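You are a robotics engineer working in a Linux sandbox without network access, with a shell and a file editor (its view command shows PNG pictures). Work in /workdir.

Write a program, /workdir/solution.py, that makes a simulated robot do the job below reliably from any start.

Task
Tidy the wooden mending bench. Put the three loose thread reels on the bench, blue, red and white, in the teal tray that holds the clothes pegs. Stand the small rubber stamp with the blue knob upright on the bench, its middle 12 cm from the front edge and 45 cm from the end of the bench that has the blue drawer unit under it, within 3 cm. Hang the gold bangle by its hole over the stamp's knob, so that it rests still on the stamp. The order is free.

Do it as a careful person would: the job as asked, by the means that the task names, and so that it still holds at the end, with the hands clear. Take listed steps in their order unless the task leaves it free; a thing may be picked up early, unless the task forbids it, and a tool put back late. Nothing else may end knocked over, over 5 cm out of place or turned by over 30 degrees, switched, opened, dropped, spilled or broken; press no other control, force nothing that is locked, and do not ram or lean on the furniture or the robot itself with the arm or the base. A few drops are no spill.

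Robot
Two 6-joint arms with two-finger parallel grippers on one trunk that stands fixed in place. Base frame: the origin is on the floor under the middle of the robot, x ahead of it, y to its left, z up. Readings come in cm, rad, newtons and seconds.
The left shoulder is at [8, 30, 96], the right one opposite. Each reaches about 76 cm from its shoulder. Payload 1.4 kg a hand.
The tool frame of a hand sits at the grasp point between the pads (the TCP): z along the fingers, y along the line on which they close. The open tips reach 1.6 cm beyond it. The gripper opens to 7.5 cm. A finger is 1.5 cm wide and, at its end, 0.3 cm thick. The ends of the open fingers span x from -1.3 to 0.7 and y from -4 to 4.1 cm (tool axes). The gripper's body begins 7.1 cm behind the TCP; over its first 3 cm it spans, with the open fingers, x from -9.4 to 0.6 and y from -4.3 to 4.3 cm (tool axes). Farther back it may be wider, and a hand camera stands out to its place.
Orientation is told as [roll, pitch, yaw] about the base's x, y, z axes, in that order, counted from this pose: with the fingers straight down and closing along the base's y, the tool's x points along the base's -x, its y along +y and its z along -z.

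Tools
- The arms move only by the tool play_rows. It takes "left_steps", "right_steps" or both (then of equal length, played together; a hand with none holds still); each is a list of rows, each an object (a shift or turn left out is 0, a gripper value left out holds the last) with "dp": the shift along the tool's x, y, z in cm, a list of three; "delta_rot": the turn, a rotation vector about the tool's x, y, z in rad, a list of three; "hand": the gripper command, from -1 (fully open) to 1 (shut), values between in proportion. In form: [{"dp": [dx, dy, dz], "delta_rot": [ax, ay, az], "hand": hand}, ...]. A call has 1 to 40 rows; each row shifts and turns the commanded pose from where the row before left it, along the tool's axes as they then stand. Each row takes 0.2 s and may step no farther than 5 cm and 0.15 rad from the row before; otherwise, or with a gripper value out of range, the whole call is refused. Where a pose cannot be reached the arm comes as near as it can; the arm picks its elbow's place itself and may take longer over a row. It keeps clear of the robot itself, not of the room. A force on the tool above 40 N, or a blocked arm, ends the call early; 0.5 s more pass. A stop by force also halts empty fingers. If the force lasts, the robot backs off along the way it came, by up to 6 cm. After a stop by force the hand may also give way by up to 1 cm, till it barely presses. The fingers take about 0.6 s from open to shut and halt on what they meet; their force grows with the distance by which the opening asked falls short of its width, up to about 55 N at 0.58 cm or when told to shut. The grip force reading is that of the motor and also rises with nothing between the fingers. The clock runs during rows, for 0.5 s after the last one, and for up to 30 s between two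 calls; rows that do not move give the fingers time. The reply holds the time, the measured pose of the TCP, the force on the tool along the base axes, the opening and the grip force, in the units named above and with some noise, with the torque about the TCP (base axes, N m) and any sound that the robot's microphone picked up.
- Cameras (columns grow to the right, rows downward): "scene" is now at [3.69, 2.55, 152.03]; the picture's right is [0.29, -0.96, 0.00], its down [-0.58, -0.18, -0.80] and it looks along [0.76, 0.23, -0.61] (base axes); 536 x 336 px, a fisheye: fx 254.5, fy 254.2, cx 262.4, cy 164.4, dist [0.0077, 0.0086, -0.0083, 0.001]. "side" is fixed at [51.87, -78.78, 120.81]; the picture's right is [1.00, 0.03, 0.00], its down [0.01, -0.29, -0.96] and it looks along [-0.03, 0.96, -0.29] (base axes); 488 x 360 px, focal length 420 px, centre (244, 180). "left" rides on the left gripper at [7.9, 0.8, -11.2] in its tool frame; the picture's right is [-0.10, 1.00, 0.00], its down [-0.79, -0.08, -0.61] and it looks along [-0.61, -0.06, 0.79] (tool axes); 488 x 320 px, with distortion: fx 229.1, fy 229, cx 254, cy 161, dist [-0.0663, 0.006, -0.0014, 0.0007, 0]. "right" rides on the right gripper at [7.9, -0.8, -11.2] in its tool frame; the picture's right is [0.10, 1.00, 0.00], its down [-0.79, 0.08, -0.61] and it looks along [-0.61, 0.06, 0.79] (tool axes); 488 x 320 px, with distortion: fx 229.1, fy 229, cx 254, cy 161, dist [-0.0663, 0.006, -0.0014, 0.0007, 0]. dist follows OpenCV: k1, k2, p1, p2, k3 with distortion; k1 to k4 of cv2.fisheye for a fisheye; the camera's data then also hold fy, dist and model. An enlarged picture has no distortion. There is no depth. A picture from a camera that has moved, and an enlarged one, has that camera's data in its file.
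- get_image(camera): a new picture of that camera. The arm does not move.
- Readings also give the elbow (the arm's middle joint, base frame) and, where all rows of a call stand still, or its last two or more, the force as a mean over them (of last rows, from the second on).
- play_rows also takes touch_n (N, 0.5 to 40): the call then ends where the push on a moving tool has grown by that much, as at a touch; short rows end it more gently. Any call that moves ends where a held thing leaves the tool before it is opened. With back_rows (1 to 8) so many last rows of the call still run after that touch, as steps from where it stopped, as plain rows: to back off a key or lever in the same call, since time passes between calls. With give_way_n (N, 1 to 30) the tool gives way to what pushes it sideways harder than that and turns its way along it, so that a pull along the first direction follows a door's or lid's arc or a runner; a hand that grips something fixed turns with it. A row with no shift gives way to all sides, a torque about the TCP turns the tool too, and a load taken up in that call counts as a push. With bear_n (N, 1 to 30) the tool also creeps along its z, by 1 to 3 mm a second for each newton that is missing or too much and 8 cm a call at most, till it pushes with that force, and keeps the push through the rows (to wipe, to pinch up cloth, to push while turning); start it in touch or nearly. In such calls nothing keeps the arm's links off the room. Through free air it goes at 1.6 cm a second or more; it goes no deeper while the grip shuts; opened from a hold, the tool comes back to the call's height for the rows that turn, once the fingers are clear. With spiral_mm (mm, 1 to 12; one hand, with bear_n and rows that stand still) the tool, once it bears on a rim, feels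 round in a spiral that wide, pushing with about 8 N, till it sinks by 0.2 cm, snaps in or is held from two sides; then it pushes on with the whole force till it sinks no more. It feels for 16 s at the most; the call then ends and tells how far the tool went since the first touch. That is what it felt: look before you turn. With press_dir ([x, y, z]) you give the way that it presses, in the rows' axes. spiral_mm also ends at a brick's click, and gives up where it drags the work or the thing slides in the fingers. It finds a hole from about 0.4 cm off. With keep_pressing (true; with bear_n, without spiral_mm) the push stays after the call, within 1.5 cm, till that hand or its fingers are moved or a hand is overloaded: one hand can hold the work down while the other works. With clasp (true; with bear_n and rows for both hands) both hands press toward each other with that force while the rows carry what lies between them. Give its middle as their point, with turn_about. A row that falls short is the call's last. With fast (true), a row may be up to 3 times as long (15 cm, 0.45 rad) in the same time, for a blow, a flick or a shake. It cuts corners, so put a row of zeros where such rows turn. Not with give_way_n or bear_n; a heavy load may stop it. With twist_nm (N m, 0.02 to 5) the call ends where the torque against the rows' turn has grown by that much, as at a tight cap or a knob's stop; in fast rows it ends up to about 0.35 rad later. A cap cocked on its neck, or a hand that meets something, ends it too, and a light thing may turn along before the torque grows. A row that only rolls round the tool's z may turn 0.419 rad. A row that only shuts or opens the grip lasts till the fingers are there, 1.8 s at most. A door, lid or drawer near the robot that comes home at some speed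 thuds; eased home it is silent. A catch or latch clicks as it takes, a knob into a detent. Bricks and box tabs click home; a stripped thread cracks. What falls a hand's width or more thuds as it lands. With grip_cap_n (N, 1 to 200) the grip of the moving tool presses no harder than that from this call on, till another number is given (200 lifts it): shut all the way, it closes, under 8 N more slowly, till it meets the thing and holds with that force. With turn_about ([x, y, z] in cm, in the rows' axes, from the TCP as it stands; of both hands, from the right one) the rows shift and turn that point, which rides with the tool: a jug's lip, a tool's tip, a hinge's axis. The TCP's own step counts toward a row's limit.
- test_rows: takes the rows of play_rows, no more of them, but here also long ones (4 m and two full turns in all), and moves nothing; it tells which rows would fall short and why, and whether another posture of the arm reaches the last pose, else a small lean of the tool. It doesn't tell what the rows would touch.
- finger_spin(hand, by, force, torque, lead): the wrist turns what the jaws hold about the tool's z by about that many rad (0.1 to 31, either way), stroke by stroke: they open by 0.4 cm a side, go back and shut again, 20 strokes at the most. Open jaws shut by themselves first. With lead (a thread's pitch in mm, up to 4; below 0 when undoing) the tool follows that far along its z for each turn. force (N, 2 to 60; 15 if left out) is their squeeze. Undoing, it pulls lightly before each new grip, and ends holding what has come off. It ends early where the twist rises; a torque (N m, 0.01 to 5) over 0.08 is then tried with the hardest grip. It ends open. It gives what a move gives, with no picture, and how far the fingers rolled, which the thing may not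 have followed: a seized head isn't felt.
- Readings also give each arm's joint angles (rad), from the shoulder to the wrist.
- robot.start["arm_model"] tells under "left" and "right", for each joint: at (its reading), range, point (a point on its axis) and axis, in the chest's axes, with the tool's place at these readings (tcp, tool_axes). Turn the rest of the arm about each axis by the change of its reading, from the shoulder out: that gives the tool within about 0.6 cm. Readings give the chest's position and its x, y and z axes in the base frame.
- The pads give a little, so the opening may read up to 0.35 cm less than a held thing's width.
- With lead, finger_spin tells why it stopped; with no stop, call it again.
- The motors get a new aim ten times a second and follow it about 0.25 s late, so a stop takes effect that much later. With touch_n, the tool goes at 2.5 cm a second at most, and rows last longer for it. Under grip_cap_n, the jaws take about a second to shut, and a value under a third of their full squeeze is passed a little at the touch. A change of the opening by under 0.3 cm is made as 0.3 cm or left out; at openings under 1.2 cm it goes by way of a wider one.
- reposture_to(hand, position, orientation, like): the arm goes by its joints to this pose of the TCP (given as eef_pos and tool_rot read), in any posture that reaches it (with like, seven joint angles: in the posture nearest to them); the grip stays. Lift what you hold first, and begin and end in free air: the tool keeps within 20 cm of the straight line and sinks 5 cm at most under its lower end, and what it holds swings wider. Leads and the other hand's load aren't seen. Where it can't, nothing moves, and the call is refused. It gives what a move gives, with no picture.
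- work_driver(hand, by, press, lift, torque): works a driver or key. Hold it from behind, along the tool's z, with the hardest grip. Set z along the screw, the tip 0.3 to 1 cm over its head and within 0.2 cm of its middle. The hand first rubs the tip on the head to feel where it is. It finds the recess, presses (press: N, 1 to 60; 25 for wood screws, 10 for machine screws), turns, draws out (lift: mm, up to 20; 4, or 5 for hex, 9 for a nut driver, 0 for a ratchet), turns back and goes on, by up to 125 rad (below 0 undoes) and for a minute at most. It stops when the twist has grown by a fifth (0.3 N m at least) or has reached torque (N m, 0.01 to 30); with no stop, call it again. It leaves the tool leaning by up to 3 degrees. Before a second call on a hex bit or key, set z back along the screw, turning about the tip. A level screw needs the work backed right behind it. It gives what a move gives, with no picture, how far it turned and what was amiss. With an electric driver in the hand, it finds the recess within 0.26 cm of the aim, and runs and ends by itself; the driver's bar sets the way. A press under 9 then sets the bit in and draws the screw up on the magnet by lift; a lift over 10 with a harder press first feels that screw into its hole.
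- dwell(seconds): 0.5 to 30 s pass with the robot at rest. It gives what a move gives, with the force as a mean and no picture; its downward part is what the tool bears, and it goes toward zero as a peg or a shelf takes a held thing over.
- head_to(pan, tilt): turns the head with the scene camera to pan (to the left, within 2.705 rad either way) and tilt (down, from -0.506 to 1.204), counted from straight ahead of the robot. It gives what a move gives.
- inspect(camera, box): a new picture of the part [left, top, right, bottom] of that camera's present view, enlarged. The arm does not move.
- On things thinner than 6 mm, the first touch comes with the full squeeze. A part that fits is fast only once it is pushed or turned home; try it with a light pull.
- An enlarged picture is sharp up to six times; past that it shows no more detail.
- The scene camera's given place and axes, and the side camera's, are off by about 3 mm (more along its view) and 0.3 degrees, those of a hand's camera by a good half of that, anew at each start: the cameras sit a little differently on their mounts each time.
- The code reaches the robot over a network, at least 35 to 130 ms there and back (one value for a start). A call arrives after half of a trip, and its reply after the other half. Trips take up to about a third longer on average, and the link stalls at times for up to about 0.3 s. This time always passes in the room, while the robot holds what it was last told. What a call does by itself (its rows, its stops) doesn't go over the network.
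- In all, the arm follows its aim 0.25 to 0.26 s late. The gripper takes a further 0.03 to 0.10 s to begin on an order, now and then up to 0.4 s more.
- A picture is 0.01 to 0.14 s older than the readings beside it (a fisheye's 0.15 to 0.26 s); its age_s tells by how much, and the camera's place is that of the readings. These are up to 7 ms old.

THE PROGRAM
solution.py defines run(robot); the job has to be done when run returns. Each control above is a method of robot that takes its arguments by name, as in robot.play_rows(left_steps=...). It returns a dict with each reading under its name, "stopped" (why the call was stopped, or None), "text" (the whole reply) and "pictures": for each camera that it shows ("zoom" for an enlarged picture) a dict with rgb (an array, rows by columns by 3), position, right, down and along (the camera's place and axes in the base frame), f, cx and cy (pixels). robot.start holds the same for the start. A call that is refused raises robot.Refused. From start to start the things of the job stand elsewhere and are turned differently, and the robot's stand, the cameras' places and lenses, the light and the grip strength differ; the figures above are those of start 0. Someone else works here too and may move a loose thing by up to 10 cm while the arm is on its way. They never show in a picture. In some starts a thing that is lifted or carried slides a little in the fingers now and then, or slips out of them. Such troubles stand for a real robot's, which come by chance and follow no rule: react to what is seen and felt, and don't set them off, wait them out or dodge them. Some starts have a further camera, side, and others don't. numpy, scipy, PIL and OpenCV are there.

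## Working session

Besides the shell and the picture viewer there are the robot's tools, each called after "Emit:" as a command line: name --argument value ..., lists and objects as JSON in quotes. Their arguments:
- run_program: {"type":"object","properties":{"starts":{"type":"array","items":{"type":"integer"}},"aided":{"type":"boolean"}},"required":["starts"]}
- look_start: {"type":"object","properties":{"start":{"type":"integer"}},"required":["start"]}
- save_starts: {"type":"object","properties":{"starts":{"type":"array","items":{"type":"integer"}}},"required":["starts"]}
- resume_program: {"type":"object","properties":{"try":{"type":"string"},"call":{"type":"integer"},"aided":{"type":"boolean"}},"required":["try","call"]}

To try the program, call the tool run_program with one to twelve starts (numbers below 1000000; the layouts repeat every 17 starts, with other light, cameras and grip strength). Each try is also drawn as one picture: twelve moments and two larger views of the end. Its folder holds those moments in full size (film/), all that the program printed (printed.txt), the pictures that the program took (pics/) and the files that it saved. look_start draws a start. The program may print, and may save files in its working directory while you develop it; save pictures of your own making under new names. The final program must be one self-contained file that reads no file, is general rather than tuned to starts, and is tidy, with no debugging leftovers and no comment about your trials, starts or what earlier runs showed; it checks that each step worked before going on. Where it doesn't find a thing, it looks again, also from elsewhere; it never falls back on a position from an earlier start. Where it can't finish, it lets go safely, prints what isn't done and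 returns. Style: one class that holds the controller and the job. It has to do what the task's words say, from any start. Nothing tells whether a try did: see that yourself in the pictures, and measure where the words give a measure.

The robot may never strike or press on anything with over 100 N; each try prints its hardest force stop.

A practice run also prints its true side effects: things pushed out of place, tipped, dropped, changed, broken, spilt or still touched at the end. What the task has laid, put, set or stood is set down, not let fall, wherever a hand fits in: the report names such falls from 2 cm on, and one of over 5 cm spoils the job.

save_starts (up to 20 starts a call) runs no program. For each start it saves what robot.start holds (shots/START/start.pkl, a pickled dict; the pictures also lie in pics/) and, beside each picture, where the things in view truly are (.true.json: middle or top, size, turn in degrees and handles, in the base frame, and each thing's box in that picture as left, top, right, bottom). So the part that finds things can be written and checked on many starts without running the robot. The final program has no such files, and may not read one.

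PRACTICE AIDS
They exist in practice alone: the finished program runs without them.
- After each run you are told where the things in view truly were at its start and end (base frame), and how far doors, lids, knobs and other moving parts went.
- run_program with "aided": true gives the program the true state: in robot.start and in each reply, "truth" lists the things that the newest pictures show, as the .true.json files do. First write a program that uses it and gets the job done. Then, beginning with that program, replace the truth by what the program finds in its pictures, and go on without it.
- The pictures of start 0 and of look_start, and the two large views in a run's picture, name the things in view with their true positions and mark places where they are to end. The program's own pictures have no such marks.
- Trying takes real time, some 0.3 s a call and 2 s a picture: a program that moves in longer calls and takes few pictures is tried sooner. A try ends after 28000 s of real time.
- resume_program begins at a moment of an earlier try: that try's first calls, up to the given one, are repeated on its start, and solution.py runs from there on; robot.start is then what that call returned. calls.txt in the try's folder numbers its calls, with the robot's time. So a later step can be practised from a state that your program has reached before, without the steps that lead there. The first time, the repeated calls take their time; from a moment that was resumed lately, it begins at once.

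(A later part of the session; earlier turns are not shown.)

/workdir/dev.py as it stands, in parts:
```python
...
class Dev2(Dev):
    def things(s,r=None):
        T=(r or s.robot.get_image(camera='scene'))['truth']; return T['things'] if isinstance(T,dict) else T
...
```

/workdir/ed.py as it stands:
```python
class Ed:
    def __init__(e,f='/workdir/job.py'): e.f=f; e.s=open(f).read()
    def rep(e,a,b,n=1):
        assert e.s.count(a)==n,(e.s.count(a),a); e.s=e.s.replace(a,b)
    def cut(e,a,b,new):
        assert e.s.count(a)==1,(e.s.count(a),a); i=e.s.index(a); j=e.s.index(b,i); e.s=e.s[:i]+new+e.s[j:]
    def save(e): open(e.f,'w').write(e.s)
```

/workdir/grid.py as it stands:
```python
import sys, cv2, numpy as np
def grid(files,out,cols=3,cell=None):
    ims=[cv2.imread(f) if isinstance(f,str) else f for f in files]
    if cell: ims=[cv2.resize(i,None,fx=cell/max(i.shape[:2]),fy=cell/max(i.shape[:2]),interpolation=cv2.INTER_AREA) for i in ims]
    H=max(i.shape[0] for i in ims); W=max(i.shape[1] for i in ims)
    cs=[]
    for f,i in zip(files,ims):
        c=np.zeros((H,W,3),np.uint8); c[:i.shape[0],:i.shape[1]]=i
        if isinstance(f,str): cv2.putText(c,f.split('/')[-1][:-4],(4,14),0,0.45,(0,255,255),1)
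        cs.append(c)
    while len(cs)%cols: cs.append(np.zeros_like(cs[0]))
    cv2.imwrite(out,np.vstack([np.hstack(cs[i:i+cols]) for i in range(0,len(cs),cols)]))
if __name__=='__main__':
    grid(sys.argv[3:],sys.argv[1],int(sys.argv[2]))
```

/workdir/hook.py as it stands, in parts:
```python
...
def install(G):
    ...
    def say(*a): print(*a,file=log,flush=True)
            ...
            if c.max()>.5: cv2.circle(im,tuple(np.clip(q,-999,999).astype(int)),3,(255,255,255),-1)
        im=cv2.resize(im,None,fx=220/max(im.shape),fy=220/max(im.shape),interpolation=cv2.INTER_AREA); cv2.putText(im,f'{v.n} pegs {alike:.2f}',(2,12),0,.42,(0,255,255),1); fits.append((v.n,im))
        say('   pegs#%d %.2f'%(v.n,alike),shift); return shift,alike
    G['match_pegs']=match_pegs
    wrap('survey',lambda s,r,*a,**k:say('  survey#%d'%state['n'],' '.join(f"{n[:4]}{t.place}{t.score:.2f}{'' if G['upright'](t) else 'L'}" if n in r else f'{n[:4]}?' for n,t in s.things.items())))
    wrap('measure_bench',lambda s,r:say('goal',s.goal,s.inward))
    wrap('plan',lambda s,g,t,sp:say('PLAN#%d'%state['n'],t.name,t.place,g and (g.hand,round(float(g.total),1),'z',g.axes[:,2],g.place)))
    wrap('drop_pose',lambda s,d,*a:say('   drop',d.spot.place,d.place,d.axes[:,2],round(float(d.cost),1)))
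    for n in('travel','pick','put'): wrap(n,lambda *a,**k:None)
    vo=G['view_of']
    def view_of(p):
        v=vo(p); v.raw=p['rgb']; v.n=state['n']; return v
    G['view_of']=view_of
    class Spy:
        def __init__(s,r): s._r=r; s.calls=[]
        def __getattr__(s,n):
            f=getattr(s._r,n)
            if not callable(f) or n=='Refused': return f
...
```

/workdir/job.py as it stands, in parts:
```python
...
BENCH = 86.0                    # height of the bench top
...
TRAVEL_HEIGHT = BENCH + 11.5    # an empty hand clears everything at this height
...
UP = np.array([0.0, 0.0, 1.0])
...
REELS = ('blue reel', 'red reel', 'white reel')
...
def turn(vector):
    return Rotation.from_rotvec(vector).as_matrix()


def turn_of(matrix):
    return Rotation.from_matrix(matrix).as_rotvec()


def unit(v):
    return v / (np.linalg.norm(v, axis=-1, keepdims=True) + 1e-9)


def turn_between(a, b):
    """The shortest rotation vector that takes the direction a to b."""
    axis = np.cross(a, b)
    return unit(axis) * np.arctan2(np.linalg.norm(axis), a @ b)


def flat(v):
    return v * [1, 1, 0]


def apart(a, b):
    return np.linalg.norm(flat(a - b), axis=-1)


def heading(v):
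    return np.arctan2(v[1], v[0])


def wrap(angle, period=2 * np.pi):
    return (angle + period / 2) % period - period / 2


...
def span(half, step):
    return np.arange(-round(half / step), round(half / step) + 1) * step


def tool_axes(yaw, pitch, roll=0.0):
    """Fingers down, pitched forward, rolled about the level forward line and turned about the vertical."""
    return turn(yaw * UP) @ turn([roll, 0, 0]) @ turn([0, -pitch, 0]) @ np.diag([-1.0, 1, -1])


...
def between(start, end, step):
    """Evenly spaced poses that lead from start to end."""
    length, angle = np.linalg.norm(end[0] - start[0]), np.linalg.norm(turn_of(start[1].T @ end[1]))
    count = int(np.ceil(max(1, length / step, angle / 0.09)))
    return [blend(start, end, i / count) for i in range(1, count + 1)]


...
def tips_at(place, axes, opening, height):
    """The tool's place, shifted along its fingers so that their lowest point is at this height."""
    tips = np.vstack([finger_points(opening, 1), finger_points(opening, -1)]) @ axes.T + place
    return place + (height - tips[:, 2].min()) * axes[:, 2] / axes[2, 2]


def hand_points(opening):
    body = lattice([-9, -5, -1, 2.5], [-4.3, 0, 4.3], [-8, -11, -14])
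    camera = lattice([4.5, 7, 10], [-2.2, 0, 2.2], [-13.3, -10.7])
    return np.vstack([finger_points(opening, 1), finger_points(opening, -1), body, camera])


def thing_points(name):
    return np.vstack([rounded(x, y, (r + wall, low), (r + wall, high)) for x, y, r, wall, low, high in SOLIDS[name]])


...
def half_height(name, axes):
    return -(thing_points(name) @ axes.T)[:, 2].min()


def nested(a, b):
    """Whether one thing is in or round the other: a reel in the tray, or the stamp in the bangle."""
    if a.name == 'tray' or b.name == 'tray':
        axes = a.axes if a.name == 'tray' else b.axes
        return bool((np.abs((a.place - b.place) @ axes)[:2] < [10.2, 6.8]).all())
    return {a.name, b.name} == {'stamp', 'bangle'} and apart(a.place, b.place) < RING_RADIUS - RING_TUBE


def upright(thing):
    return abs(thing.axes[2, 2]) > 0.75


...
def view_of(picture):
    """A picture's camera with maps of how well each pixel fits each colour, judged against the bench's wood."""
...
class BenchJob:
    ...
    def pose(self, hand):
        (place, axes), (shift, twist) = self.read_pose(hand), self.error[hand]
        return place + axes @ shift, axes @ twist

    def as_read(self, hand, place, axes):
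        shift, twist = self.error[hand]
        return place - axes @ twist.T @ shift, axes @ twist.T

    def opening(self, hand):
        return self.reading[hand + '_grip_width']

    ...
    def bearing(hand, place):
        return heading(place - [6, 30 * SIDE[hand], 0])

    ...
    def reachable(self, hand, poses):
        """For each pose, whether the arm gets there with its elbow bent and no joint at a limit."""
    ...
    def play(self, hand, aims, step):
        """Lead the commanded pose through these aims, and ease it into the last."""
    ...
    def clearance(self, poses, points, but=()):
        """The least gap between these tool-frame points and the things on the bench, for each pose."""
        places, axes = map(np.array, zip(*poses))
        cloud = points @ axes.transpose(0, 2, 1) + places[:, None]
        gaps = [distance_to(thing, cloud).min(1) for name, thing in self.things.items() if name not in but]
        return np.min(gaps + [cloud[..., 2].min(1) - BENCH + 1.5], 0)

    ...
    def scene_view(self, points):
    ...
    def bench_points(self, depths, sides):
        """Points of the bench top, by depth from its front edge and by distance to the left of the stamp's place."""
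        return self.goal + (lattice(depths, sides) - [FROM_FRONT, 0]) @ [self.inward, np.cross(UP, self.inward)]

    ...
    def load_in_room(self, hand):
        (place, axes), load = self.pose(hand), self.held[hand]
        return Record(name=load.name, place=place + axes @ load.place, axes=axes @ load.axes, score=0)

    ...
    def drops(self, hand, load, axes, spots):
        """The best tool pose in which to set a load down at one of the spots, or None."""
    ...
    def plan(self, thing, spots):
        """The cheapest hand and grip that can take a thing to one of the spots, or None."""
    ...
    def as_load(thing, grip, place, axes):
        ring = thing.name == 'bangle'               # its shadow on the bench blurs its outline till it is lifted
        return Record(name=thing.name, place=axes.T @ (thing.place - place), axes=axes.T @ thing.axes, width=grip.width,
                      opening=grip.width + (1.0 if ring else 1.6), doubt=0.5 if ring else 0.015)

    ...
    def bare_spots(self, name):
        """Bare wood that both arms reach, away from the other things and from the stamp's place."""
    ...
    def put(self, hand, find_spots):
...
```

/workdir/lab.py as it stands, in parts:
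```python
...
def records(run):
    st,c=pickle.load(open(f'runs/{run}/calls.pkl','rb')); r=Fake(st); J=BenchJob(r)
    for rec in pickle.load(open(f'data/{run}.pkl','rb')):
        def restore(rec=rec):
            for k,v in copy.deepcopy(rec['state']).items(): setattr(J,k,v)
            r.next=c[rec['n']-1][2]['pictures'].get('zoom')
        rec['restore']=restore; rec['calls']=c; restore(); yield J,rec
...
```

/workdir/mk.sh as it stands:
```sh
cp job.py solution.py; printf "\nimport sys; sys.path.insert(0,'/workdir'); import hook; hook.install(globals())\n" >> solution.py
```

```bash
cd /workdir && cat > u5.py <<'EOF'
from lab import *
J,rec=next(records('012_start22')); J.things={}
print(J.arms['left'].limits.T)
pts=hand_points(5.2)
for p in np.arange(-1.2,1.35,.15):
    R=tool_axes(0,p); low=(pts@R.T)[:,2]; 
    s=''
    for x,y in ((38,5),(44,5),(50,5),(58,5)):
        sw=np.arange(-2.1,2.2,.3); P=np.array([x,y,88. if -.7<p<.8 else 92])
        ok=J.reachable('left',[(P+dz*UP,tool_axes(J.bearing('left',P)+w,p)) for w in sw for dz in(0,6)]).reshape(-1,2).all(1)
        s+=' |'+''.join('#' if o else '.' for o in ok)
    print('%5.2f lowest body %5.1f'%(p,low[pts[:,2]<-1.5].min()),s)
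EOF
python3 u5.py
```

```text
[[-2.58 -1.54  0.03 -1.54  0.03 -2.06]
 [ 3.02  2.06  3.05  1.54  3.11  2.06]]
-1.20 lowest body  -6.9  |##...........## |#.............# |............... |...............
-1.05 lowest body  -5.7  |##...........## |##...........## |#.............# |...............
-0.90 lowest body  -4.3  |##...........## |##...........## |#.............# |#.............#
-0.75 lowest body  -2.7  |##...........## |##...........## |#.............# |...............
-0.60 lowest body  -1.2  |##...........## |##...........## |##...........## |...............
-0.45 lowest body   0.2  |###.........### |##...........## |#.............# |...............
-0.30 lowest body   0.8  |###.........### |##...........## |#.............# |...............
-0.15 lowest body   1.4  |####.......#### |##...........## |#.............# |...............
-0.00 lowest body   2.0  |.#############. |.#...........#. |............... |...............
 0.15 lowest body   1.9  |.#############. |...#########... |............... |...............
 0.30 lowest body   1.7  |.#############. |..###########.. |............... |...............
 0.45 lowest body   1.5  |..###########.. |...#########... |....#######.... |...............
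 0.60 lowest body   1.3  |..###########.. |...#########... |...#########... |.......#.......
 0.75 lowest body   1.0  |..###########.. |...#########... |...#########... |.....#####.....
 0.90 lowest body  -1.2  |...#########... |...#########... |...#########... |.....#####.....
 1.05 lowest body  -3.4  |...#########... |...#########... |...#########... |....#######....
 1.20 lowest body  -5.4  |...#########... |...#########... |...#########... |....#######....
```

```bash
cd /workdir && cat > e5.py <<'EOF'
from ed import Ed
e=Ed()
e.rep("""        return np.min(gaps + [cloud[..., 2].min(1) - BENCH + 1.5], 0)
""","""        heights = cloud[..., 2] - BENCH + 1.5 * (points[:, 2] > -1.5)      # only the tips may skim the bench
        return np.min(gaps + [heights.min(1)], 0)
""")
e.rep("""                if (best is None or gap > best[0]) and self.reachable(hand, route[:2]).all():
""","""                tests = route[:2] + (between(*route[:2], 9)[::3] if wide_turn else [])
                if (best is None or gap > best[0]) and self.reachable(hand, tests).all():
""")
e.rep("""        best = None
        for height in np.arange(BENCH + 4 if load""","""        best, wide_turn = None, load and np.linalg.norm(turn_of(start[1].T @ axes)) > 1.7
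        for height in np.arange(BENCH + 4 if load""")
e.rep("""            above = place + UP * max(TRAVEL_HEIGHT + 1 - place[2], 0) - spare * way
""","""            lowest = (hand_points(self.opening(hand)) @ axes.T + place)[:, 2].min()
            above = place + UP * max(TRAVEL_HEIGHT - 0.5 - lowest, 0) - spare * way
""")
e.rep("""            elif thing.name in REELS:
                width = 4.0 if abs(axes[:, 1] @ axis) > 0.7 else 2.5
                place = tips_at(thing.place - axes @ [-0.2, 0, 0.8], axes, width, BENCH + 0.3)
                yield Record(cost=cost, place=place, axes=axes, opening=width + 2.2, width=width)
""","""            elif thing.name in REELS or abs(axes[:, 1] @ axis) < 0.7:
                along, width = (2.3, 3.05) if thing.name == 'stamp' else (0, 2.5)
                width = 4.0 if abs(axes[:, 1] @ axis) > 0.7 else width
                place = tips_at(thing.place + along * axis - axes @ [-0.2, 0, 0.8], axes, width, BENCH + 0.3)
                yield Record(cost=cost, place=place, axes=axes, opening=width + 2.2, width=width)
""")
e.cut("""        along = (axes @ load.axes)[:, 2]
        rest = np.sign""","        options = sorted(options, key=lambda option",'''        points, load_points = hand_points(load.opening), thing_points(load.name) @ load.axes.T + load.place
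        options = []
        for spot in spots:
            but = ['stamp'] if spot.on == 'stamp' else [load.name]
            rested = settling(axes @ load.axes, spot.stand) @ axes
            height = half_height(load.name, rested @ load.axes)
            for swing in span(2.1, 0.15) if spot.stand else span(1.0, 0.2):
                turned = turn((self.bearing(hand, spot.place) + swing - heading(-rested[:, 0])) * UP) @ rested
                place = spot.place + height * UP - turned @ load.place
                poses = [(place + rise * UP, turned) for rise in (0, 1.5, 3, spot.rise)]
                gap = min(self.clearance(poses, points, but).min(), self.clearance(poses[1:], load_points, but).min())
                cost = spot.cost + 4 * max(1.3 - gap, 0) + spot.turn_cost(turned, turned @ load.axes)
                cost += np.linalg.norm(turn_of(axes.T @ turned)) - abs(swing) if spot.stand else abs(swing)
                if gap > 0.2:
                    options.append(Record(cost=cost, place=place, axes=turned, spot=spot))
''')
e.rep("""def camera_of(picture):""",'''def settling(axes, stand=False):
    """The least turn that makes a thing stand or lie level; with stand, that sets it on its foot."""
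    along = axes[:, 2]
    rest = UP if stand else np.sign(along[2]) * UP if abs(along[2]) > 0.75 else unit(flat(along))
    return turn(turn_between(along, rest))


def camera_of(picture):''')
e.rep("""        along = thing.axes[:, 2]
        rest = np.sign(along[2]) * UP if upright(thing) else unit(flat(along))
        thing.axes = turn(turn_between(along, rest)) @ thing.axes
""","""        thing.axes = settling(thing.axes) @ thing.axes
""")
e.rep("""    def spot(place, rise, cost=0.0, on='bench', turn_cost=lambda tool, thing: 0):""","""    def spot(place, rise, cost=0.0, on='bench', stand=False, turn_cost=lambda tool, thing: 0):""")
e.rep("on=on, turn_cost=turn_cost)","on=on, stand=stand, turn_cost=turn_cost)")
e.rep("""        return [self.spot(place, 2.2, 0.2 * k) for k, place in enumerate(places)]
""",'''        return [self.spot(place, 2.2, 0.2 * k, turn_cost=knob_away) for k, place in enumerate(places)]

    def standing_spots(self, name):
        return [self.spot(spot.place, spot.rise, spot.cost, stand=True) for spot in self.bare_spots(name)]
''')
e.rep("""        places = self.bench_points(np.arange(6, 20, 2), np.arange(-18, 19, 2))
""","""
        def knob_away(_, axes):                     # a stamp that lies can be stood up if its knob is to the front
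            return 6 * max(axes[:, 2] @ self.inward + 0.8, 0) * (name == 'stamp' and axes[2, 2] < 0.75)

        places = self.bench_points(np.arange(6, 20, 2), np.arange(-18, 19, 2))
""")
e.rep("""            bangle = self.things.get('bangle')
            if bangle and (apart(bangle.place, self.goal) < 8 or nested(bangle, self.things['stamp'])):
                steps.append(('bangle', self.bare_spots))
            else:
                steps.append(('stamp', self.stamp_spots))
""","""            bangle, stamp = self.things.get('bangle'), self.things['stamp']
            if bangle and (apart(bangle.place, self.goal) < 8 or nested(bangle, stamp)):
                steps.append(('bangle', self.bare_spots))
            else:
                steps.append(('stamp', self.stamp_spots if upright(stamp) else self.standing_spots))
""")
e.save()
EOF
python3 e5.py && cat > u6.py <<'EOF'
from lab import *
import time
for run in ('012_start22','012_start35'):
  J,rec=next(records(run)); c=rec['calls']; n=rec['n']; J.head=view_of([x for x in c[:n] if x[0]=='get_image'][-1][2]['pictures']['scene'])
  J.overview=J.scene_view(J.bench_points([-2,34],[-48,36])); J.things={k:v for k,v in rec['after']['things'].items() if k not in REELS}
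  for dx in (0,7):
    for yaw in np.arange(0,2*np.pi,np.pi/4):
        A=turn(yaw*UP)@turn([np.pi/2,0,0]); t=Record(name='stamp',place=J.goal+[dx,0,half_height('stamp',A)],axes=A); J.things['stamp']=t; t0=time.time()
        S=J.standing_spots('stamp'); g=J.plan(t,S); kind='stand'
        if g is None: S=J.bare_spots('stamp'); g=J.plan(t,S); kind='turn'
        if g is None: print(run,dx,np.degrees(heading(A[:,2])).round(),'NONE'); continue
        L=J.as_load(t,g,g.place,g.axes); d=J.drops(g.hand,L,g.axes,S)
        print(run,dx,np.degrees(heading(A[:,2])).round(),kind,g.hand,'%.1f'%g.total,'z',g.axes[:,2],'->',d.spot.place,d.axes[:,2],'knob',(d.axes@L.axes)[:,2],'turn %.1f'%np.linalg.norm(turn_of(g.axes.T@d.axes)),'%.1fs'%(time.time()-t0))
EOF
python3 u6.py
```

```text
012_start22 0 -90.0 stand right 6.5 z [ 0.    0.61 -0.8 ] -> [44.12  4.8  86.  ] [ 0.76 -0.24 -0.61] knob [ 0. -0.  1.] turn 1.9 0.4s
012_start22 0 -45.0 turn left 7.0 z [ 0.37 -0.37 -0.85] -> [44.12 -5.2  86.  ] [-0.09 -0.51 -0.85] knob [-0.17 -0.98  0.  ] turn 1.0 0.5s
012_start22 0 -0.0 turn left 7.3 z [ 0.52 -0.   -0.85] -> [44.12 -5.2  86.  ] [-0.09 -0.51 -0.85] knob [-0.17 -0.98  0.  ] turn 1.7 0.9s
012_start22 0 45.0 turn right 7.1 z [ 0.43  0.43 -0.8 ] -> [44.12  4.8  86.  ] [-0.1  0.6 -0.8] knob [-0.17  0.99  0.  ] turn 1.0 0.4s
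012_start22 0 90.0 stand left 3.0 z [ 0.   -0.52 -0.85] -> [44.12  4.8  86.  ] [ 0.76  0.38 -0.52] knob [0. 0. 1.] turn 1.9 0.2s
012_start22 0 135.0 stand left 2.5 z [ 0.43 -0.43 -0.8 ] -> [44.12  4.8  86.  ] [ 0.71  0.35 -0.61] knob [0. 0. 1.] turn 2.3 0.3s
012_start22 0 180.0 stand left 2.7 z [ 0.52  0.   -0.85] -> [44.12  4.8  86.  ] [-0.05 -0.85 -0.52] knob [-0. -0.  1.] turn 2.1 0.3s
012_start22 0 -135.0 stand right 2.6 z [ 0.43  0.43 -0.8 ] -> [44.12  4.8  86.  ] [ 0.76 -0.24 -0.61] knob [ 0. -0.  1.] turn 2.4 0.3s
012_start22 7 -90.0 NONE
012_start22 7 -45.0 turn left 7.5 z [ 0.43 -0.43 -0.8 ] -> [44.12 -5.2  86.  ] [-0.11 -0.6  -0.8 ] knob [-0.17 -0.98  0.  ] turn 1.0 0.4s
012_start22 7 -0.0 turn left 7.6 z [ 0.61 -0.   -0.8 ] -> [44.12 -5.2  86.  ] [-0.11 -0.6  -0.8 ] knob [-0.17 -0.98  0.  ] turn 1.7 0.4s
012_start22 7 45.0 turn right 7.7 z [ 0.53  0.53 -0.66] -> [44.12  4.8  86.  ] [-0.13  0.74 -0.66] knob [-0.17  0.99  0.  ] turn 1.0 0.2s
012_start22 7 90.0 NONE
012_start22 7 135.0 stand left 2.7 z [ 0.43 -0.43 -0.8 ] -> [44.12  4.8  86.  ] [ 0.71  0.35 -0.61] knob [0. 0. 1.] turn 2.3 0.3s
012_start22 7 180.0 stand left 2.8 z [ 0.52  0.   -0.85] -> [44.12  4.8  86.  ] [-0.05 -0.85 -0.52] knob [-0. -0.  1.] turn 2.1 0.2s
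012_start22 7 -135.0 stand right 2.8 z [ 0.43  0.43 -0.8 ] -> [44.12  4.8  86.  ] [ 0.76 -0.24 -0.61] knob [ 0. -0.  1.] turn 2.4 0.2s
012_start35 0 -90.0 stand right 2.8 z [ 0.    0.52 -0.85] -> [44.66  3.7  86.  ] [ 0.81 -0.27 -0.52] knob [ 0. -0.  1.] turn 1.9 0.3s
012_start35 0 -45.0 turn left 7.0 z [ 0.43 -0.43 -0.8 ] -> [44.66 -6.3  86.  ] [-0.11 -0.6  -0.8 ] knob [-0.18 -0.98  0.  ] turn 1.0 0.7s
012_start35 0 -0.0 turn right 7.3 z [ 0.52 -0.   -0.85] -> [44.66  3.7  86.  ] [-0.08  0.52 -0.85] knob [-0.15  0.99  0.  ] turn 1.7 1.4s
012_start35 0 45.0 turn right 6.8 z [ 0.37  0.37 -0.85] -> [44.66  3.7  86.  ] [-0.08  0.52 -0.85] knob [-0.15  0.99  0.  ] turn 0.9 0.8s
012_start35 0 90.0 stand left 2.8 z [-0.   -0.52 -0.85] -> [44.66  3.7  86.  ] [ 0.77  0.37 -0.52] knob [0. 0. 1.] turn 1.9 0.5s
012_start35 0 135.0 stand left 2.3 z [ 0.43 -0.43 -0.8 ] -> [44.66  3.7  86.  ] [ 0.72  0.34 -0.61] knob [0. 0. 1.] turn 2.3 0.5s
012_start35 0 180.0 stand right 2.7 z [ 0.52 -0.   -0.85] -> [44.66  3.7  86.  ] [-0.16  0.84 -0.52] knob [-0.  0.  1.] turn 2.0 0.3s
012_start35 0 -135.0 stand right 2.3 z [ 0.43  0.43 -0.8 ] -> [44.66  3.7  86.  ] [ 0.75 -0.25 -0.61] knob [ 0. -0.  1.] turn 2.4 0.4s
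012_start35 7 -90.0 stand right 6.4 z [ 0.    0.61 -0.8 ] -> [44.66  3.7  86.  ] [ 0.75 -0.25 -0.61] knob [ 0. -0.  1.] turn 1.9 0.3s
012_start35 7 -45.0 turn left 7.2 z [ 0.43 -0.43 -0.8 ] -> [44.66 -6.3  86.  ] [-0.11 -0.6  -0.8 ] knob [-0.18 -0.98  0.  ] turn 1.0 0.5s
012_start35 7 -0.0 turn right 7.6 z [ 0.61 -0.   -0.8 ] -> [44.66  3.7  86.  ] [-0.09  0.6  -0.8 ] knob [-0.15  0.99  0.  ] turn 1.7 0.7s
012_start35 7 45.0 turn right 7.1 z [ 0.37  0.37 -0.85] -> [44.66  3.7  86.  ] [-0.08  0.52 -0.85] knob [-0.15  0.99  0.  ] turn 0.9 0.5s
012_start35 7 90.0 stand left 2.9 z [-0.   -0.61 -0.8 ] -> [44.66  3.7  86.  ] [ 0.72  0.34 -0.61] knob [0. 0. 1.] turn 1.9 0.2s
012_start35 7 135.0 stand left 2.5 z [ 0.43 -0.43 -0.8 ] -> [44.66  3.7  86.  ] [ 0.72  0.34 -0.61] knob [0. 0. 1.] turn 2.3 0.4s
012_start35 7 180.0 stand right 2.8 z [ 0.52  0.   -0.85] -> [44.66  3.7  86.  ] [-0.16  0.84 -0.52] knob [-0.  0.  1.] turn 2.0 0.2s
012_start35 7 -135.0 stand right 2.6 z [ 0.43  0.43 -0.8 ] -> [44.66  3.7  86.  ] [ 0.75 -0.25 -0.61] knob [ 0. -0.  1.] turn 2.4 0.3s
```

```bash
cd /workdir && python3 - <<'EOF'
s=open('hook.py').read()
s=s.replace("    for n in('travel','pick','put'): wrap(n,lambda *a,**k:None)\n","""    import os,random
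    if os.path.exists('/workdir/drop.txt'):
        todo=open('/workdir/drop.txt').read().split(); put=J.put
        def dropping(s,hand,spots):
            name=s.held[hand].name.split()[0]
            if name in todo:
                todo.remove(name); rnd=random.Random(int(s.goal[0]*1e4)+len(todo)); p,R=s.pose(hand); a=rnd.uniform(0,6.28)
                tilt=0 if name=='bangle' else .65
                axis=s.load_in_room(hand).axes[:,0]*rnd.choice((1,-1)) if name=='stamp' else np.array([np.cos(a),np.sin(a),0])
                s.play(hand,[s.as_read(hand,p+[0,0,4],R),s.as_read(hand,p+[-3,0,3],G['turn'](tilt*axis)@R)],2.0)
                s.robot.play_rows(**{hand+'_steps':[{'hand':-.8}]}); s.robot.dwell(seconds=1)
                held=s.held.pop(hand); p,R=s.pose(hand); s.play(hand,[s.as_read(hand,p+[0,0,5],R)],2.0); s.held[hand]=held
                s.robot.play_rows(**{hand+'_steps':[{'hand':1}]},grip_cap_n=20); say('DROPPED',name)
            return put(s,hand,spots)
        J.put=dropping
    for n in('travel','pick','put'): wrap(n,lambda *a,**k:None)
""")
open('hook.py','w').write(s)
EOF
echo "red stamp bangle" > drop.txt; sh mk.sh; cp job.py job_v4.py; awk 'length>120{print FILENAME": "FNR}' job.py
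```

```text
(no output)
```

Emit:
run_program --starts '[36,37,38,39]'

```text
start 36: the program ran to its end; ended at 329 s after 194 calls; force stops 0; side effects: stamp tipped; picture: runs/013_start36/film.png
truly, at the start (base frame, cm): thread reel middle [40.9, -13.4, 88.0], turned 114.0 degrees; teal peg tray top [45.0, -27.0, 86.4], turned -90.0 degrees; thread reel middle [40.0, -0.2, 88.0], turned 150.0 degrees; thread reel middle [58.3, -11.4, 88.0], turned 59.0 degrees; self-inking stamp middle [54.7, -2.0, 89.8], turned -57.0 degrees; mending bench top [53.0, -33.0, 86.0], turned -180.0 degrees; bangle middle [54.6, 9.9, 86.5], turned 95.0 degrees; denim pocket middle [46.7, 26.7, 86.1], its own corners [[54.1, 34.0, 86.1], [40.4, 34.4, 86.1], [39.6, 19.7, 86.1], [53.4, 19.3, 86.1]], 100% lying open; peg jaw middle [41.1, -31.8, 86.9], turned to -0.0 degrees (shut 0.0, open 20.0); clothes peg middle [42.1, -31.5, 86.9], turned -90.0 degrees; peg jaw middle [41.1, -22.8, 86.9], turned to -0.0 degrees (shut 0.0, open 20.0); clothes peg middle [42.1, -22.5, 86.9], turned -90.0 degrees; peg jaw middle [44.6, -31.8, 86.9], turned to -0.0 degrees (shut 0.0, open 20.0); peg tray middle [45.0, -27.0, 88.0], turned -90.0 degrees; clothes peg middle [45.6, -31.5, 86.9], turned -90.0 degrees; peg jaw middle [44.6, -22.8, 86.9], turned to -0.0 degrees (shut 0.0, open 20.0)
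truly, at the end (base frame, cm): thread reel middle [41.3, -29.7, 89.4], turned 122.0 degrees; teal peg tray top [45.0, -27.0, 86.4], turned -90.0 degrees; thread reel middle [48.6, -29.4, 88.6], turned -89.0 degrees; thread reel middle [48.2, -21.1, 89.4], turned 52.0 degrees; self-inking stamp middle [45.3, -7.5, 87.5], turned -19.0 degrees; mending bench top [53.0, -33.0, 86.0], turned -180.0 degrees; bangle middle [54.6, 9.9, 86.5], turned 95.0 degrees; soap end middle [44.0, -43.0, 86.5], turned -150.0 degrees; peg jaw middle [41.1, -31.8, 86.9], turned to -0.0 degrees (shut 0.0, open 20.0); soap end middle [44.0, -49.0, 86.5], turned -90.0 degrees; clothes peg middle [42.1, -31.5, 86.9], turned -90.0 degrees; peg jaw middle [44.6, -31.8, 86.9], turned to -0.0 degrees (shut 0.0, open 20.0); clothes peg middle [45.6, -31.5, 86.9], turned -90.0 degrees; soap end middle [50.0, -43.0, 86.5], turned -180.0 degrees; soap end middle [50.0, -49.0, 86.5], turned -120.0 degrees; peg jaw middle [48.1, -31.8, 86.9], turned to -0.0 degrees (shut 0.0, open 20.0)
truly, parts that move: peg jaw turns from 0 (shut) to 20 (open) degrees: -0 at the start, -0 to -0 on the way, -0 at the end; peg jaw turns from 0 (shut) to 20 (open) degrees: -0 at the start, -0 to -0 on the way, -0 at the end; peg jaw turns from 0 (shut) to 20 (open) degrees: -0 at the start, -0 to -0 on the way, -0 at the end; peg jaw turns from 0 (shut) to 20 (open) degrees: -0 at the start, -0 to -0 on the way, -0 at the end; peg jaw turns from 0 (shut) to 20 (open) degrees: -0 at the start, -0 to -0 on the way, -0 at the end; peg jaw turns from 0 (shut) to 20 (open) degrees: -0 at the start, -0 to -0 on the way, -0 at the end; sewing machine crank turns from 0 (shut) to 360 (open) degrees: -0 at the start, -0 to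 -0 on the way, -0 at the end
Setback: the red reel has left the hand.
Setback: the white reel is not where it was.
Setback: the stamp has left the hand.
Setback: no way to take the stamp.
Setback: the stamp has left the hand.
Setback: no way to take the stamp.
Setback: no way to take the stamp.
The blue reel is in the tray.
The red reel is in the tray.
The white reel is in the tray.
Not done: the stamp is not standing in its place.
Not done: the bangle is not resting on the stamp.

start 37: the program ran to its end; ended at 17 s after 14 calls; force stops 0; side effects: none; picture: runs/013_start37/film.png
truly, at the start (base frame, cm): thread reel middle [40.8, -15.0, 88.0], turned -91.0 degrees; teal peg tray top [50.0, -22.0, 86.4], turned -90.0 degrees; thread reel middle [49.3, 1.0, 88.0], turned -61.0 degrees; thread reel middle [47.9, -4.6, 88.0], turned 177.0 degrees; self-inking stamp middle [59.6, 2.5, 89.8], turned 142.0 degrees; mending bench top [58.0, -28.0, 86.0], turned -180.0 degrees; bangle middle [53.3, 16.7, 86.5], turned -122.0 degrees; denim pocket middle [51.7, 31.7, 86.1], its own corners [[59.1, 39.0, 86.1], [45.4, 39.4, 86.1], [44.6, 24.7, 86.1], [58.4, 24.3, 86.1]], 100% lying open; peg jaw middle [46.1, -26.8, 86.9], turned to -0.0 degrees (shut 0.0, open 20.0); clothes peg middle [47.1, -26.5, 86.9], turned -90.0 degrees; peg jaw middle [49.6, -26.8, 86.9], turned to -0.0 degrees (shut 0.0, open 20.0); peg jaw middle [46.1, -17.8, 86.9], turned to -0.0 degrees (shut 0.0, open 20.0); soap end middle [49.0, -38.0, 86.5], turned -150.0 degrees; clothes peg middle [50.6, -26.5, 86.9], turned -90.0 degrees; clothes peg middle [47.1, -17.5, 86.9], turned -90.0 degrees; peg tray middle [50.0, -22.0, 88.0], turned -90.0 degrees
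truly, at the end (base frame, cm): thread reel middle [40.8, -15.0, 88.0], turned -91.0 degrees; teal peg tray top [50.0, -22.0, 86.4], turned -90.0 degrees; thread reel middle [49.3, 1.0, 88.0], turned -61.0 degrees; thread reel middle [47.9, -4.6, 88.0], turned 177.0 degrees; self-inking stamp middle [59.6, 2.5, 89.8], turned 142.0 degrees; mending bench top [58.0, -28.0, 86.0], turned -180.0 degrees; bangle middle [53.3, 16.7, 86.5], turned -122.0 degrees; soap end middle [49.0, -44.0, 86.5], turned -90.0 degrees; soap end middle [49.0, -38.0, 86.5], turned -150.0 degrees; peg jaw middle [46.1, -26.8, 86.9], turned to -0.0 degrees (shut 0.0, open 20.0); clothes peg middle [47.1, -26.5, 86.9], turned -90.0 degrees; denim pocket middle [51.7, 31.7, 86.1], its own corners [[59.1, 39.0, 86.1], [45.4, 39.4, 86.1], [44.6, 24.7, 86.1], [58.4, 24.3, 86.1]], 100% lying open; peg jaw middle [49.6, -26.8, 86.9], turned to -0.0 degrees (shut 0.0, open 20.0); soap end middle [55.0, -44.0, 86.5], turned -120.0 degrees; clothes peg middle [50.6, -26.5, 86.9], turned -90.0 degrees; soap end middle [55.0, -38.0, 86.5], turned -180.0 degrees
truly, parts that move: peg jaw turns from 0 (shut) to 20 (open) degrees: -0 at the start, -0 to -0 on the way, -0 at the end; peg jaw turns from 0 (shut) to 20 (open) degrees: -0 at the start, -0 to -0 on the way, -0 at the end; peg jaw turns from 0 (shut) to 20 (open) degrees: -0 at the start, -0 to -0 on the way, -0 at the end; peg jaw turns from 0 (shut) to 20 (open) degrees: -0 at the start, -0 to -0 on the way, -0 at the end; peg jaw turns from 0 (shut) to 20 (open) degrees: -0 at the start, -0 to -0 on the way, -0 at the end
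Setback: the drawer unit is not in sight.
Setback: the drawer unit is not in sight.
Setback: the drawer unit is not in sight.
Setback: the drawer unit is not in sight.
Not done: the blue reel was not found.
Not done: the red reel was not found.
Not done: the white reel was not found.
Not done: the stamp was not found.
Not done: the bangle was not found.

start 38: the program ran to its end; ended at 325 s after 222 calls; force stops 0; side effects: stamp tipped; reel on the floor; stamp was dropped, not set down; reel was dropped, not set down; thread reel was let fall 85 cm into its place; picture: runs/013_start38/film.png
truly, at the start (base frame, cm): thread reel middle [37.8, -3.7, 88.0], turned -78.0 degrees; teal peg tray top [45.0, -22.0, 86.4], turned -90.0 degrees; thread reel middle [37.2, 14.4, 88.0], turned 70.0 degrees; thread reel middle [46.3, -7.4, 88.0], turned -125.0 degrees; self-inking stamp middle [54.2, 4.0, 89.8], turned -127.0 degrees; mending bench top [53.0, -28.0, 86.0], turned -180.0 degrees; bangle middle [53.5, 17.9, 86.5], turned -55.0 degrees; denim pocket middle [46.7, 31.7, 86.1], its own corners [[54.1, 39.0, 86.1], [40.4, 39.4, 86.1], [39.6, 24.7, 86.1], [53.4, 24.3, 86.1]], 100% lying open; peg jaw middle [41.1, -26.8, 86.9], turned to -0.0 degrees (shut 0.0, open 20.0); clothes peg middle [42.1, -26.5, 86.9], turned -90.0 degrees; peg jaw middle [44.6, -26.8, 86.9], turned to -0.0 degrees (shut 0.0, open 20.0); clothes peg middle [45.6, -26.5, 86.9], turned -90.0 degrees; peg jaw middle [41.1, -17.8, 86.9], turned to -0.0 degrees (shut 0.0, open 20.0); peg tray middle [45.0, -22.0, 88.0], turned -90.0 degrees; clothes peg middle [42.1, -17.5, 86.9], turned -90.0 degrees; peg jaw middle [48.1, -26.8, 86.9], turned to -0.0 degrees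 (shut 0.0, open 20.0)
truly, at the end (base frame, cm): 
truly, parts that move: peg jaw turns from 0 (shut) to 20 (open) degrees: -0 at the start, -0 to -0 on the way, -0 at the end; peg jaw turns from 0 (shut) to 20 (open) degrees: -0 at the start, -0 to -0 on the way, -0 at the end; peg jaw turns from 0 (shut) to 20 (open) degrees: -0 at the start, -0 to -0 on the way, -0 at the end; peg jaw turns from 0 (shut) to 20 (open) degrees: -0 at the start, -0 to -0 on the way, -0 at the end; peg jaw turns from 0 (shut) to 20 (open) degrees: -0 at the start, -0 to -0 on the way, -0 at the end; peg jaw turns from 0 (shut) to 20 (open) degrees: -0 at the start, -0 to -0 on the way, -0 at the end
Setback: the red reel has left the hand.
Setback: the stamp has left the hand.
Setback: no way to take the stamp.
Setback: no way to take the stamp.
Setback: no way to take the stamp.
Setback: no way to take the stamp.
Setback: no way to take the stamp.
The blue reel is in the tray.
Not done: the red reel was not found.
The white reel is in the tray.
Not done: the stamp is not standing in its place.
Not done: the bangle is not resting on the stamp.

start 39: the program ran to its end; ended at 209 s after 166 calls; force stops 1, the hardest at 40 N; side effects: stamp tipped; stamp was dropped, not set down; reel was dropped, not set down; thread reel was let fall 6 cm into its place; picture: runs/013_start39/film.png
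truly, at the start (base frame, cm): thread reel middle [39.3, -16.8, 88.0], turned -90.0 degrees; teal peg tray top [50.0, -22.0, 86.4], turned -90.0 degrees; thread reel middle [46.9, 13.4, 88.0], turned 160.0 degrees; thread reel middle [47.6, -0.3, 88.0], turned -173.0 degrees; self-inking stamp middle [57.3, 1.6, 89.8], turned -131.0 degrees; mending bench top [58.0, -28.0, 86.0], turned -180.0 degrees; bangle middle [61.2, 13.0, 86.5], turned -121.0 degrees; denim pocket middle [51.7, 31.7, 86.1], its own corners [[59.1, 39.0, 86.1], [45.4, 39.4, 86.1], [44.6, 24.7, 86.1], [58.4, 24.3, 86.1]], 100% lying open; peg jaw middle [46.1, -26.8, 86.9], turned to -0.0 degrees (shut 0.0, open 20.0); clothes peg middle [47.1, -26.5, 86.9], turned -90.0 degrees; peg jaw middle [49.6, -26.8, 86.9], turned to -0.0 degrees (shut 0.0, open 20.0); peg jaw middle [46.1, -17.8, 86.9], turned to -0.0 degrees (shut 0.0, open 20.0); clothes peg middle [50.6, -26.5, 86.9], turned -90.0 degrees; clothes peg middle [47.1, -17.5, 86.9], turned -90.0 degrees; peg tray middle [50.0, -22.0, 88.0], turned -90.0 degrees; peg jaw middle [49.6, -17.8, 86.9], turned to -0.0 degrees (shut 0.0, open 20.0)
truly, at the end (base frame, cm): thread reel middle [57.8, -17.3, 89.4], turned -102.0 degrees; teal peg tray top [54.1, -23.4, 86.4], turned -97.0 degrees; thread reel middle [40.6, 6.6, 87.2], turned 136.0 degrees; thread reel middle [47.6, -0.3, 88.0], turned -173.0 degrees; self-inking stamp middle [52.9, 14.9, 87.5], turned 178.0 degrees; mending bench top [58.0, -28.0, 86.0], turned -180.0 degrees; bangle middle [61.2, 13.0, 86.5], turned -121.0 degrees; clothes peg middle [58.2, -19.1, 86.9], turned -97.0 degrees; peg jaw middle [57.1, -19.3, 86.9], turned to -0.0 degrees (shut 0.0, open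 20.0); clothes peg middle [54.6, -18.7, 86.9], turned -96.0 degrees; peg jaw middle [53.5, -18.9, 86.9], turned to -0.0 degrees (shut 0.0, open 20.0); peg tray middle [54.1, -23.4, 88.0], turned -97.0 degrees; rechargeable battery middle [63.5, -20.3, 86.7], turned -97.0 degrees; clothes peg middle [51.1, -18.3, 86.9], turned -96.0 degrees; rechargeable battery middle [64.0, -16.3, 86.7], turned -97.0 degrees; rechargeable battery middle [63.0, -24.2, 86.7], turned -97.0 degrees
truly, parts that move: peg jaw turns from 0 (shut) to 20 (open) degrees: -0 at the start, -0 to -0 on the way, -0 at the end; peg jaw turns from 0 (shut) to 20 (open) degrees: -0 at the start, -0 to -0 on the way, -0 at the end; peg jaw turns from 0 (shut) to 20 (open) degrees: -0 at the start, -0 to -0 on the way, -0 at the end; peg jaw turns from 0 (shut) to 20 (open) degrees: -0 at the start, -0 to -0 on the way, -0 at the end; peg jaw turns from 0 (shut) to 20 (open) degrees: -0 at the start, -0 to -0 on the way, -0 at the end; peg jaw turns from 0 (shut) to 20 (open) degrees: -0 at the start, -0 to -0 on the way, -0 at the end; peg jaw turns from 0 (shut) to 20 (open) degrees: -0 at the start, -0 to -0 on the way, -0 at the end; peg jaw turns from 0 (shut) to 20 (open) degrees: -0 at the start, -0 to -0 on the way, -0 at the end
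Setback: the red reel has left the hand.
Setback: the red reel is not where it was.
Setback: the red reel is not where it was.
Setback: the red reel is not where it was.
Setback: the red reel is not where it was.
Setback: the red reel is not where it was.
Setback: the blue reel is not where it was.
Setback: the blue reel is not where it was.
Setback: the blue reel is not where it was.
Setback: the blue reel is not where it was.
Setback: the blue reel is not where it was.
Setback: the blue reel is not where it was.
Setback: the stamp is not where it was.
Setback: the stamp has left the hand.
Setback: no way to take the stamp.
Setback: stopped in row 6 (left hand): the force on the tool passed its limit at 40 N (the readings are from after the stop); the commanded pose is now the measured one.
Setback: no way to take the stamp.
Setback: no way to take the stamp.
Setback: no way to take the stamp.
Not done: the blue reel is not in the tray.
Not done: the red reel is not in the tray.
The white reel is in the tray.
Not done: the stamp is not standing in its place.
Not done: the bangle is not resting on the stamp.
```

```bash
cd /workdir && rm -f drop.txt && wc -l job.py && ls runs/013_start37 runs/013_start37/pics && cat runs/013_start37/printed.txt | head -30
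```

```text
1220 job.py
runs/013_start37:
calls.pkl
calls.txt
film
film.png
fits.pkl
log.txt
pics
printed.txt
solution.py

runs/013_start37/pics:
000_left.json
000_left.png
000_right.json
000_right.png
000_scene.json
000_scene.png
000_side.json
000_side.png
006_scene.json
006_scene.png
009_scene.json
009_scene.png
012_scene.json
012_scene.png
015_scene.json
015_scene.png
Setback: the drawer unit is not in sight.
Setback: the drawer unit is not in sight.
Setback: the drawer unit is not in sight.
Setback: the drawer unit is not in sight.
Not done: the blue reel was not found.
Not done: the red reel was not found.
Not done: the white reel was not found.
Not done: the stamp was not found.
Not done: the bangle was not found.
```

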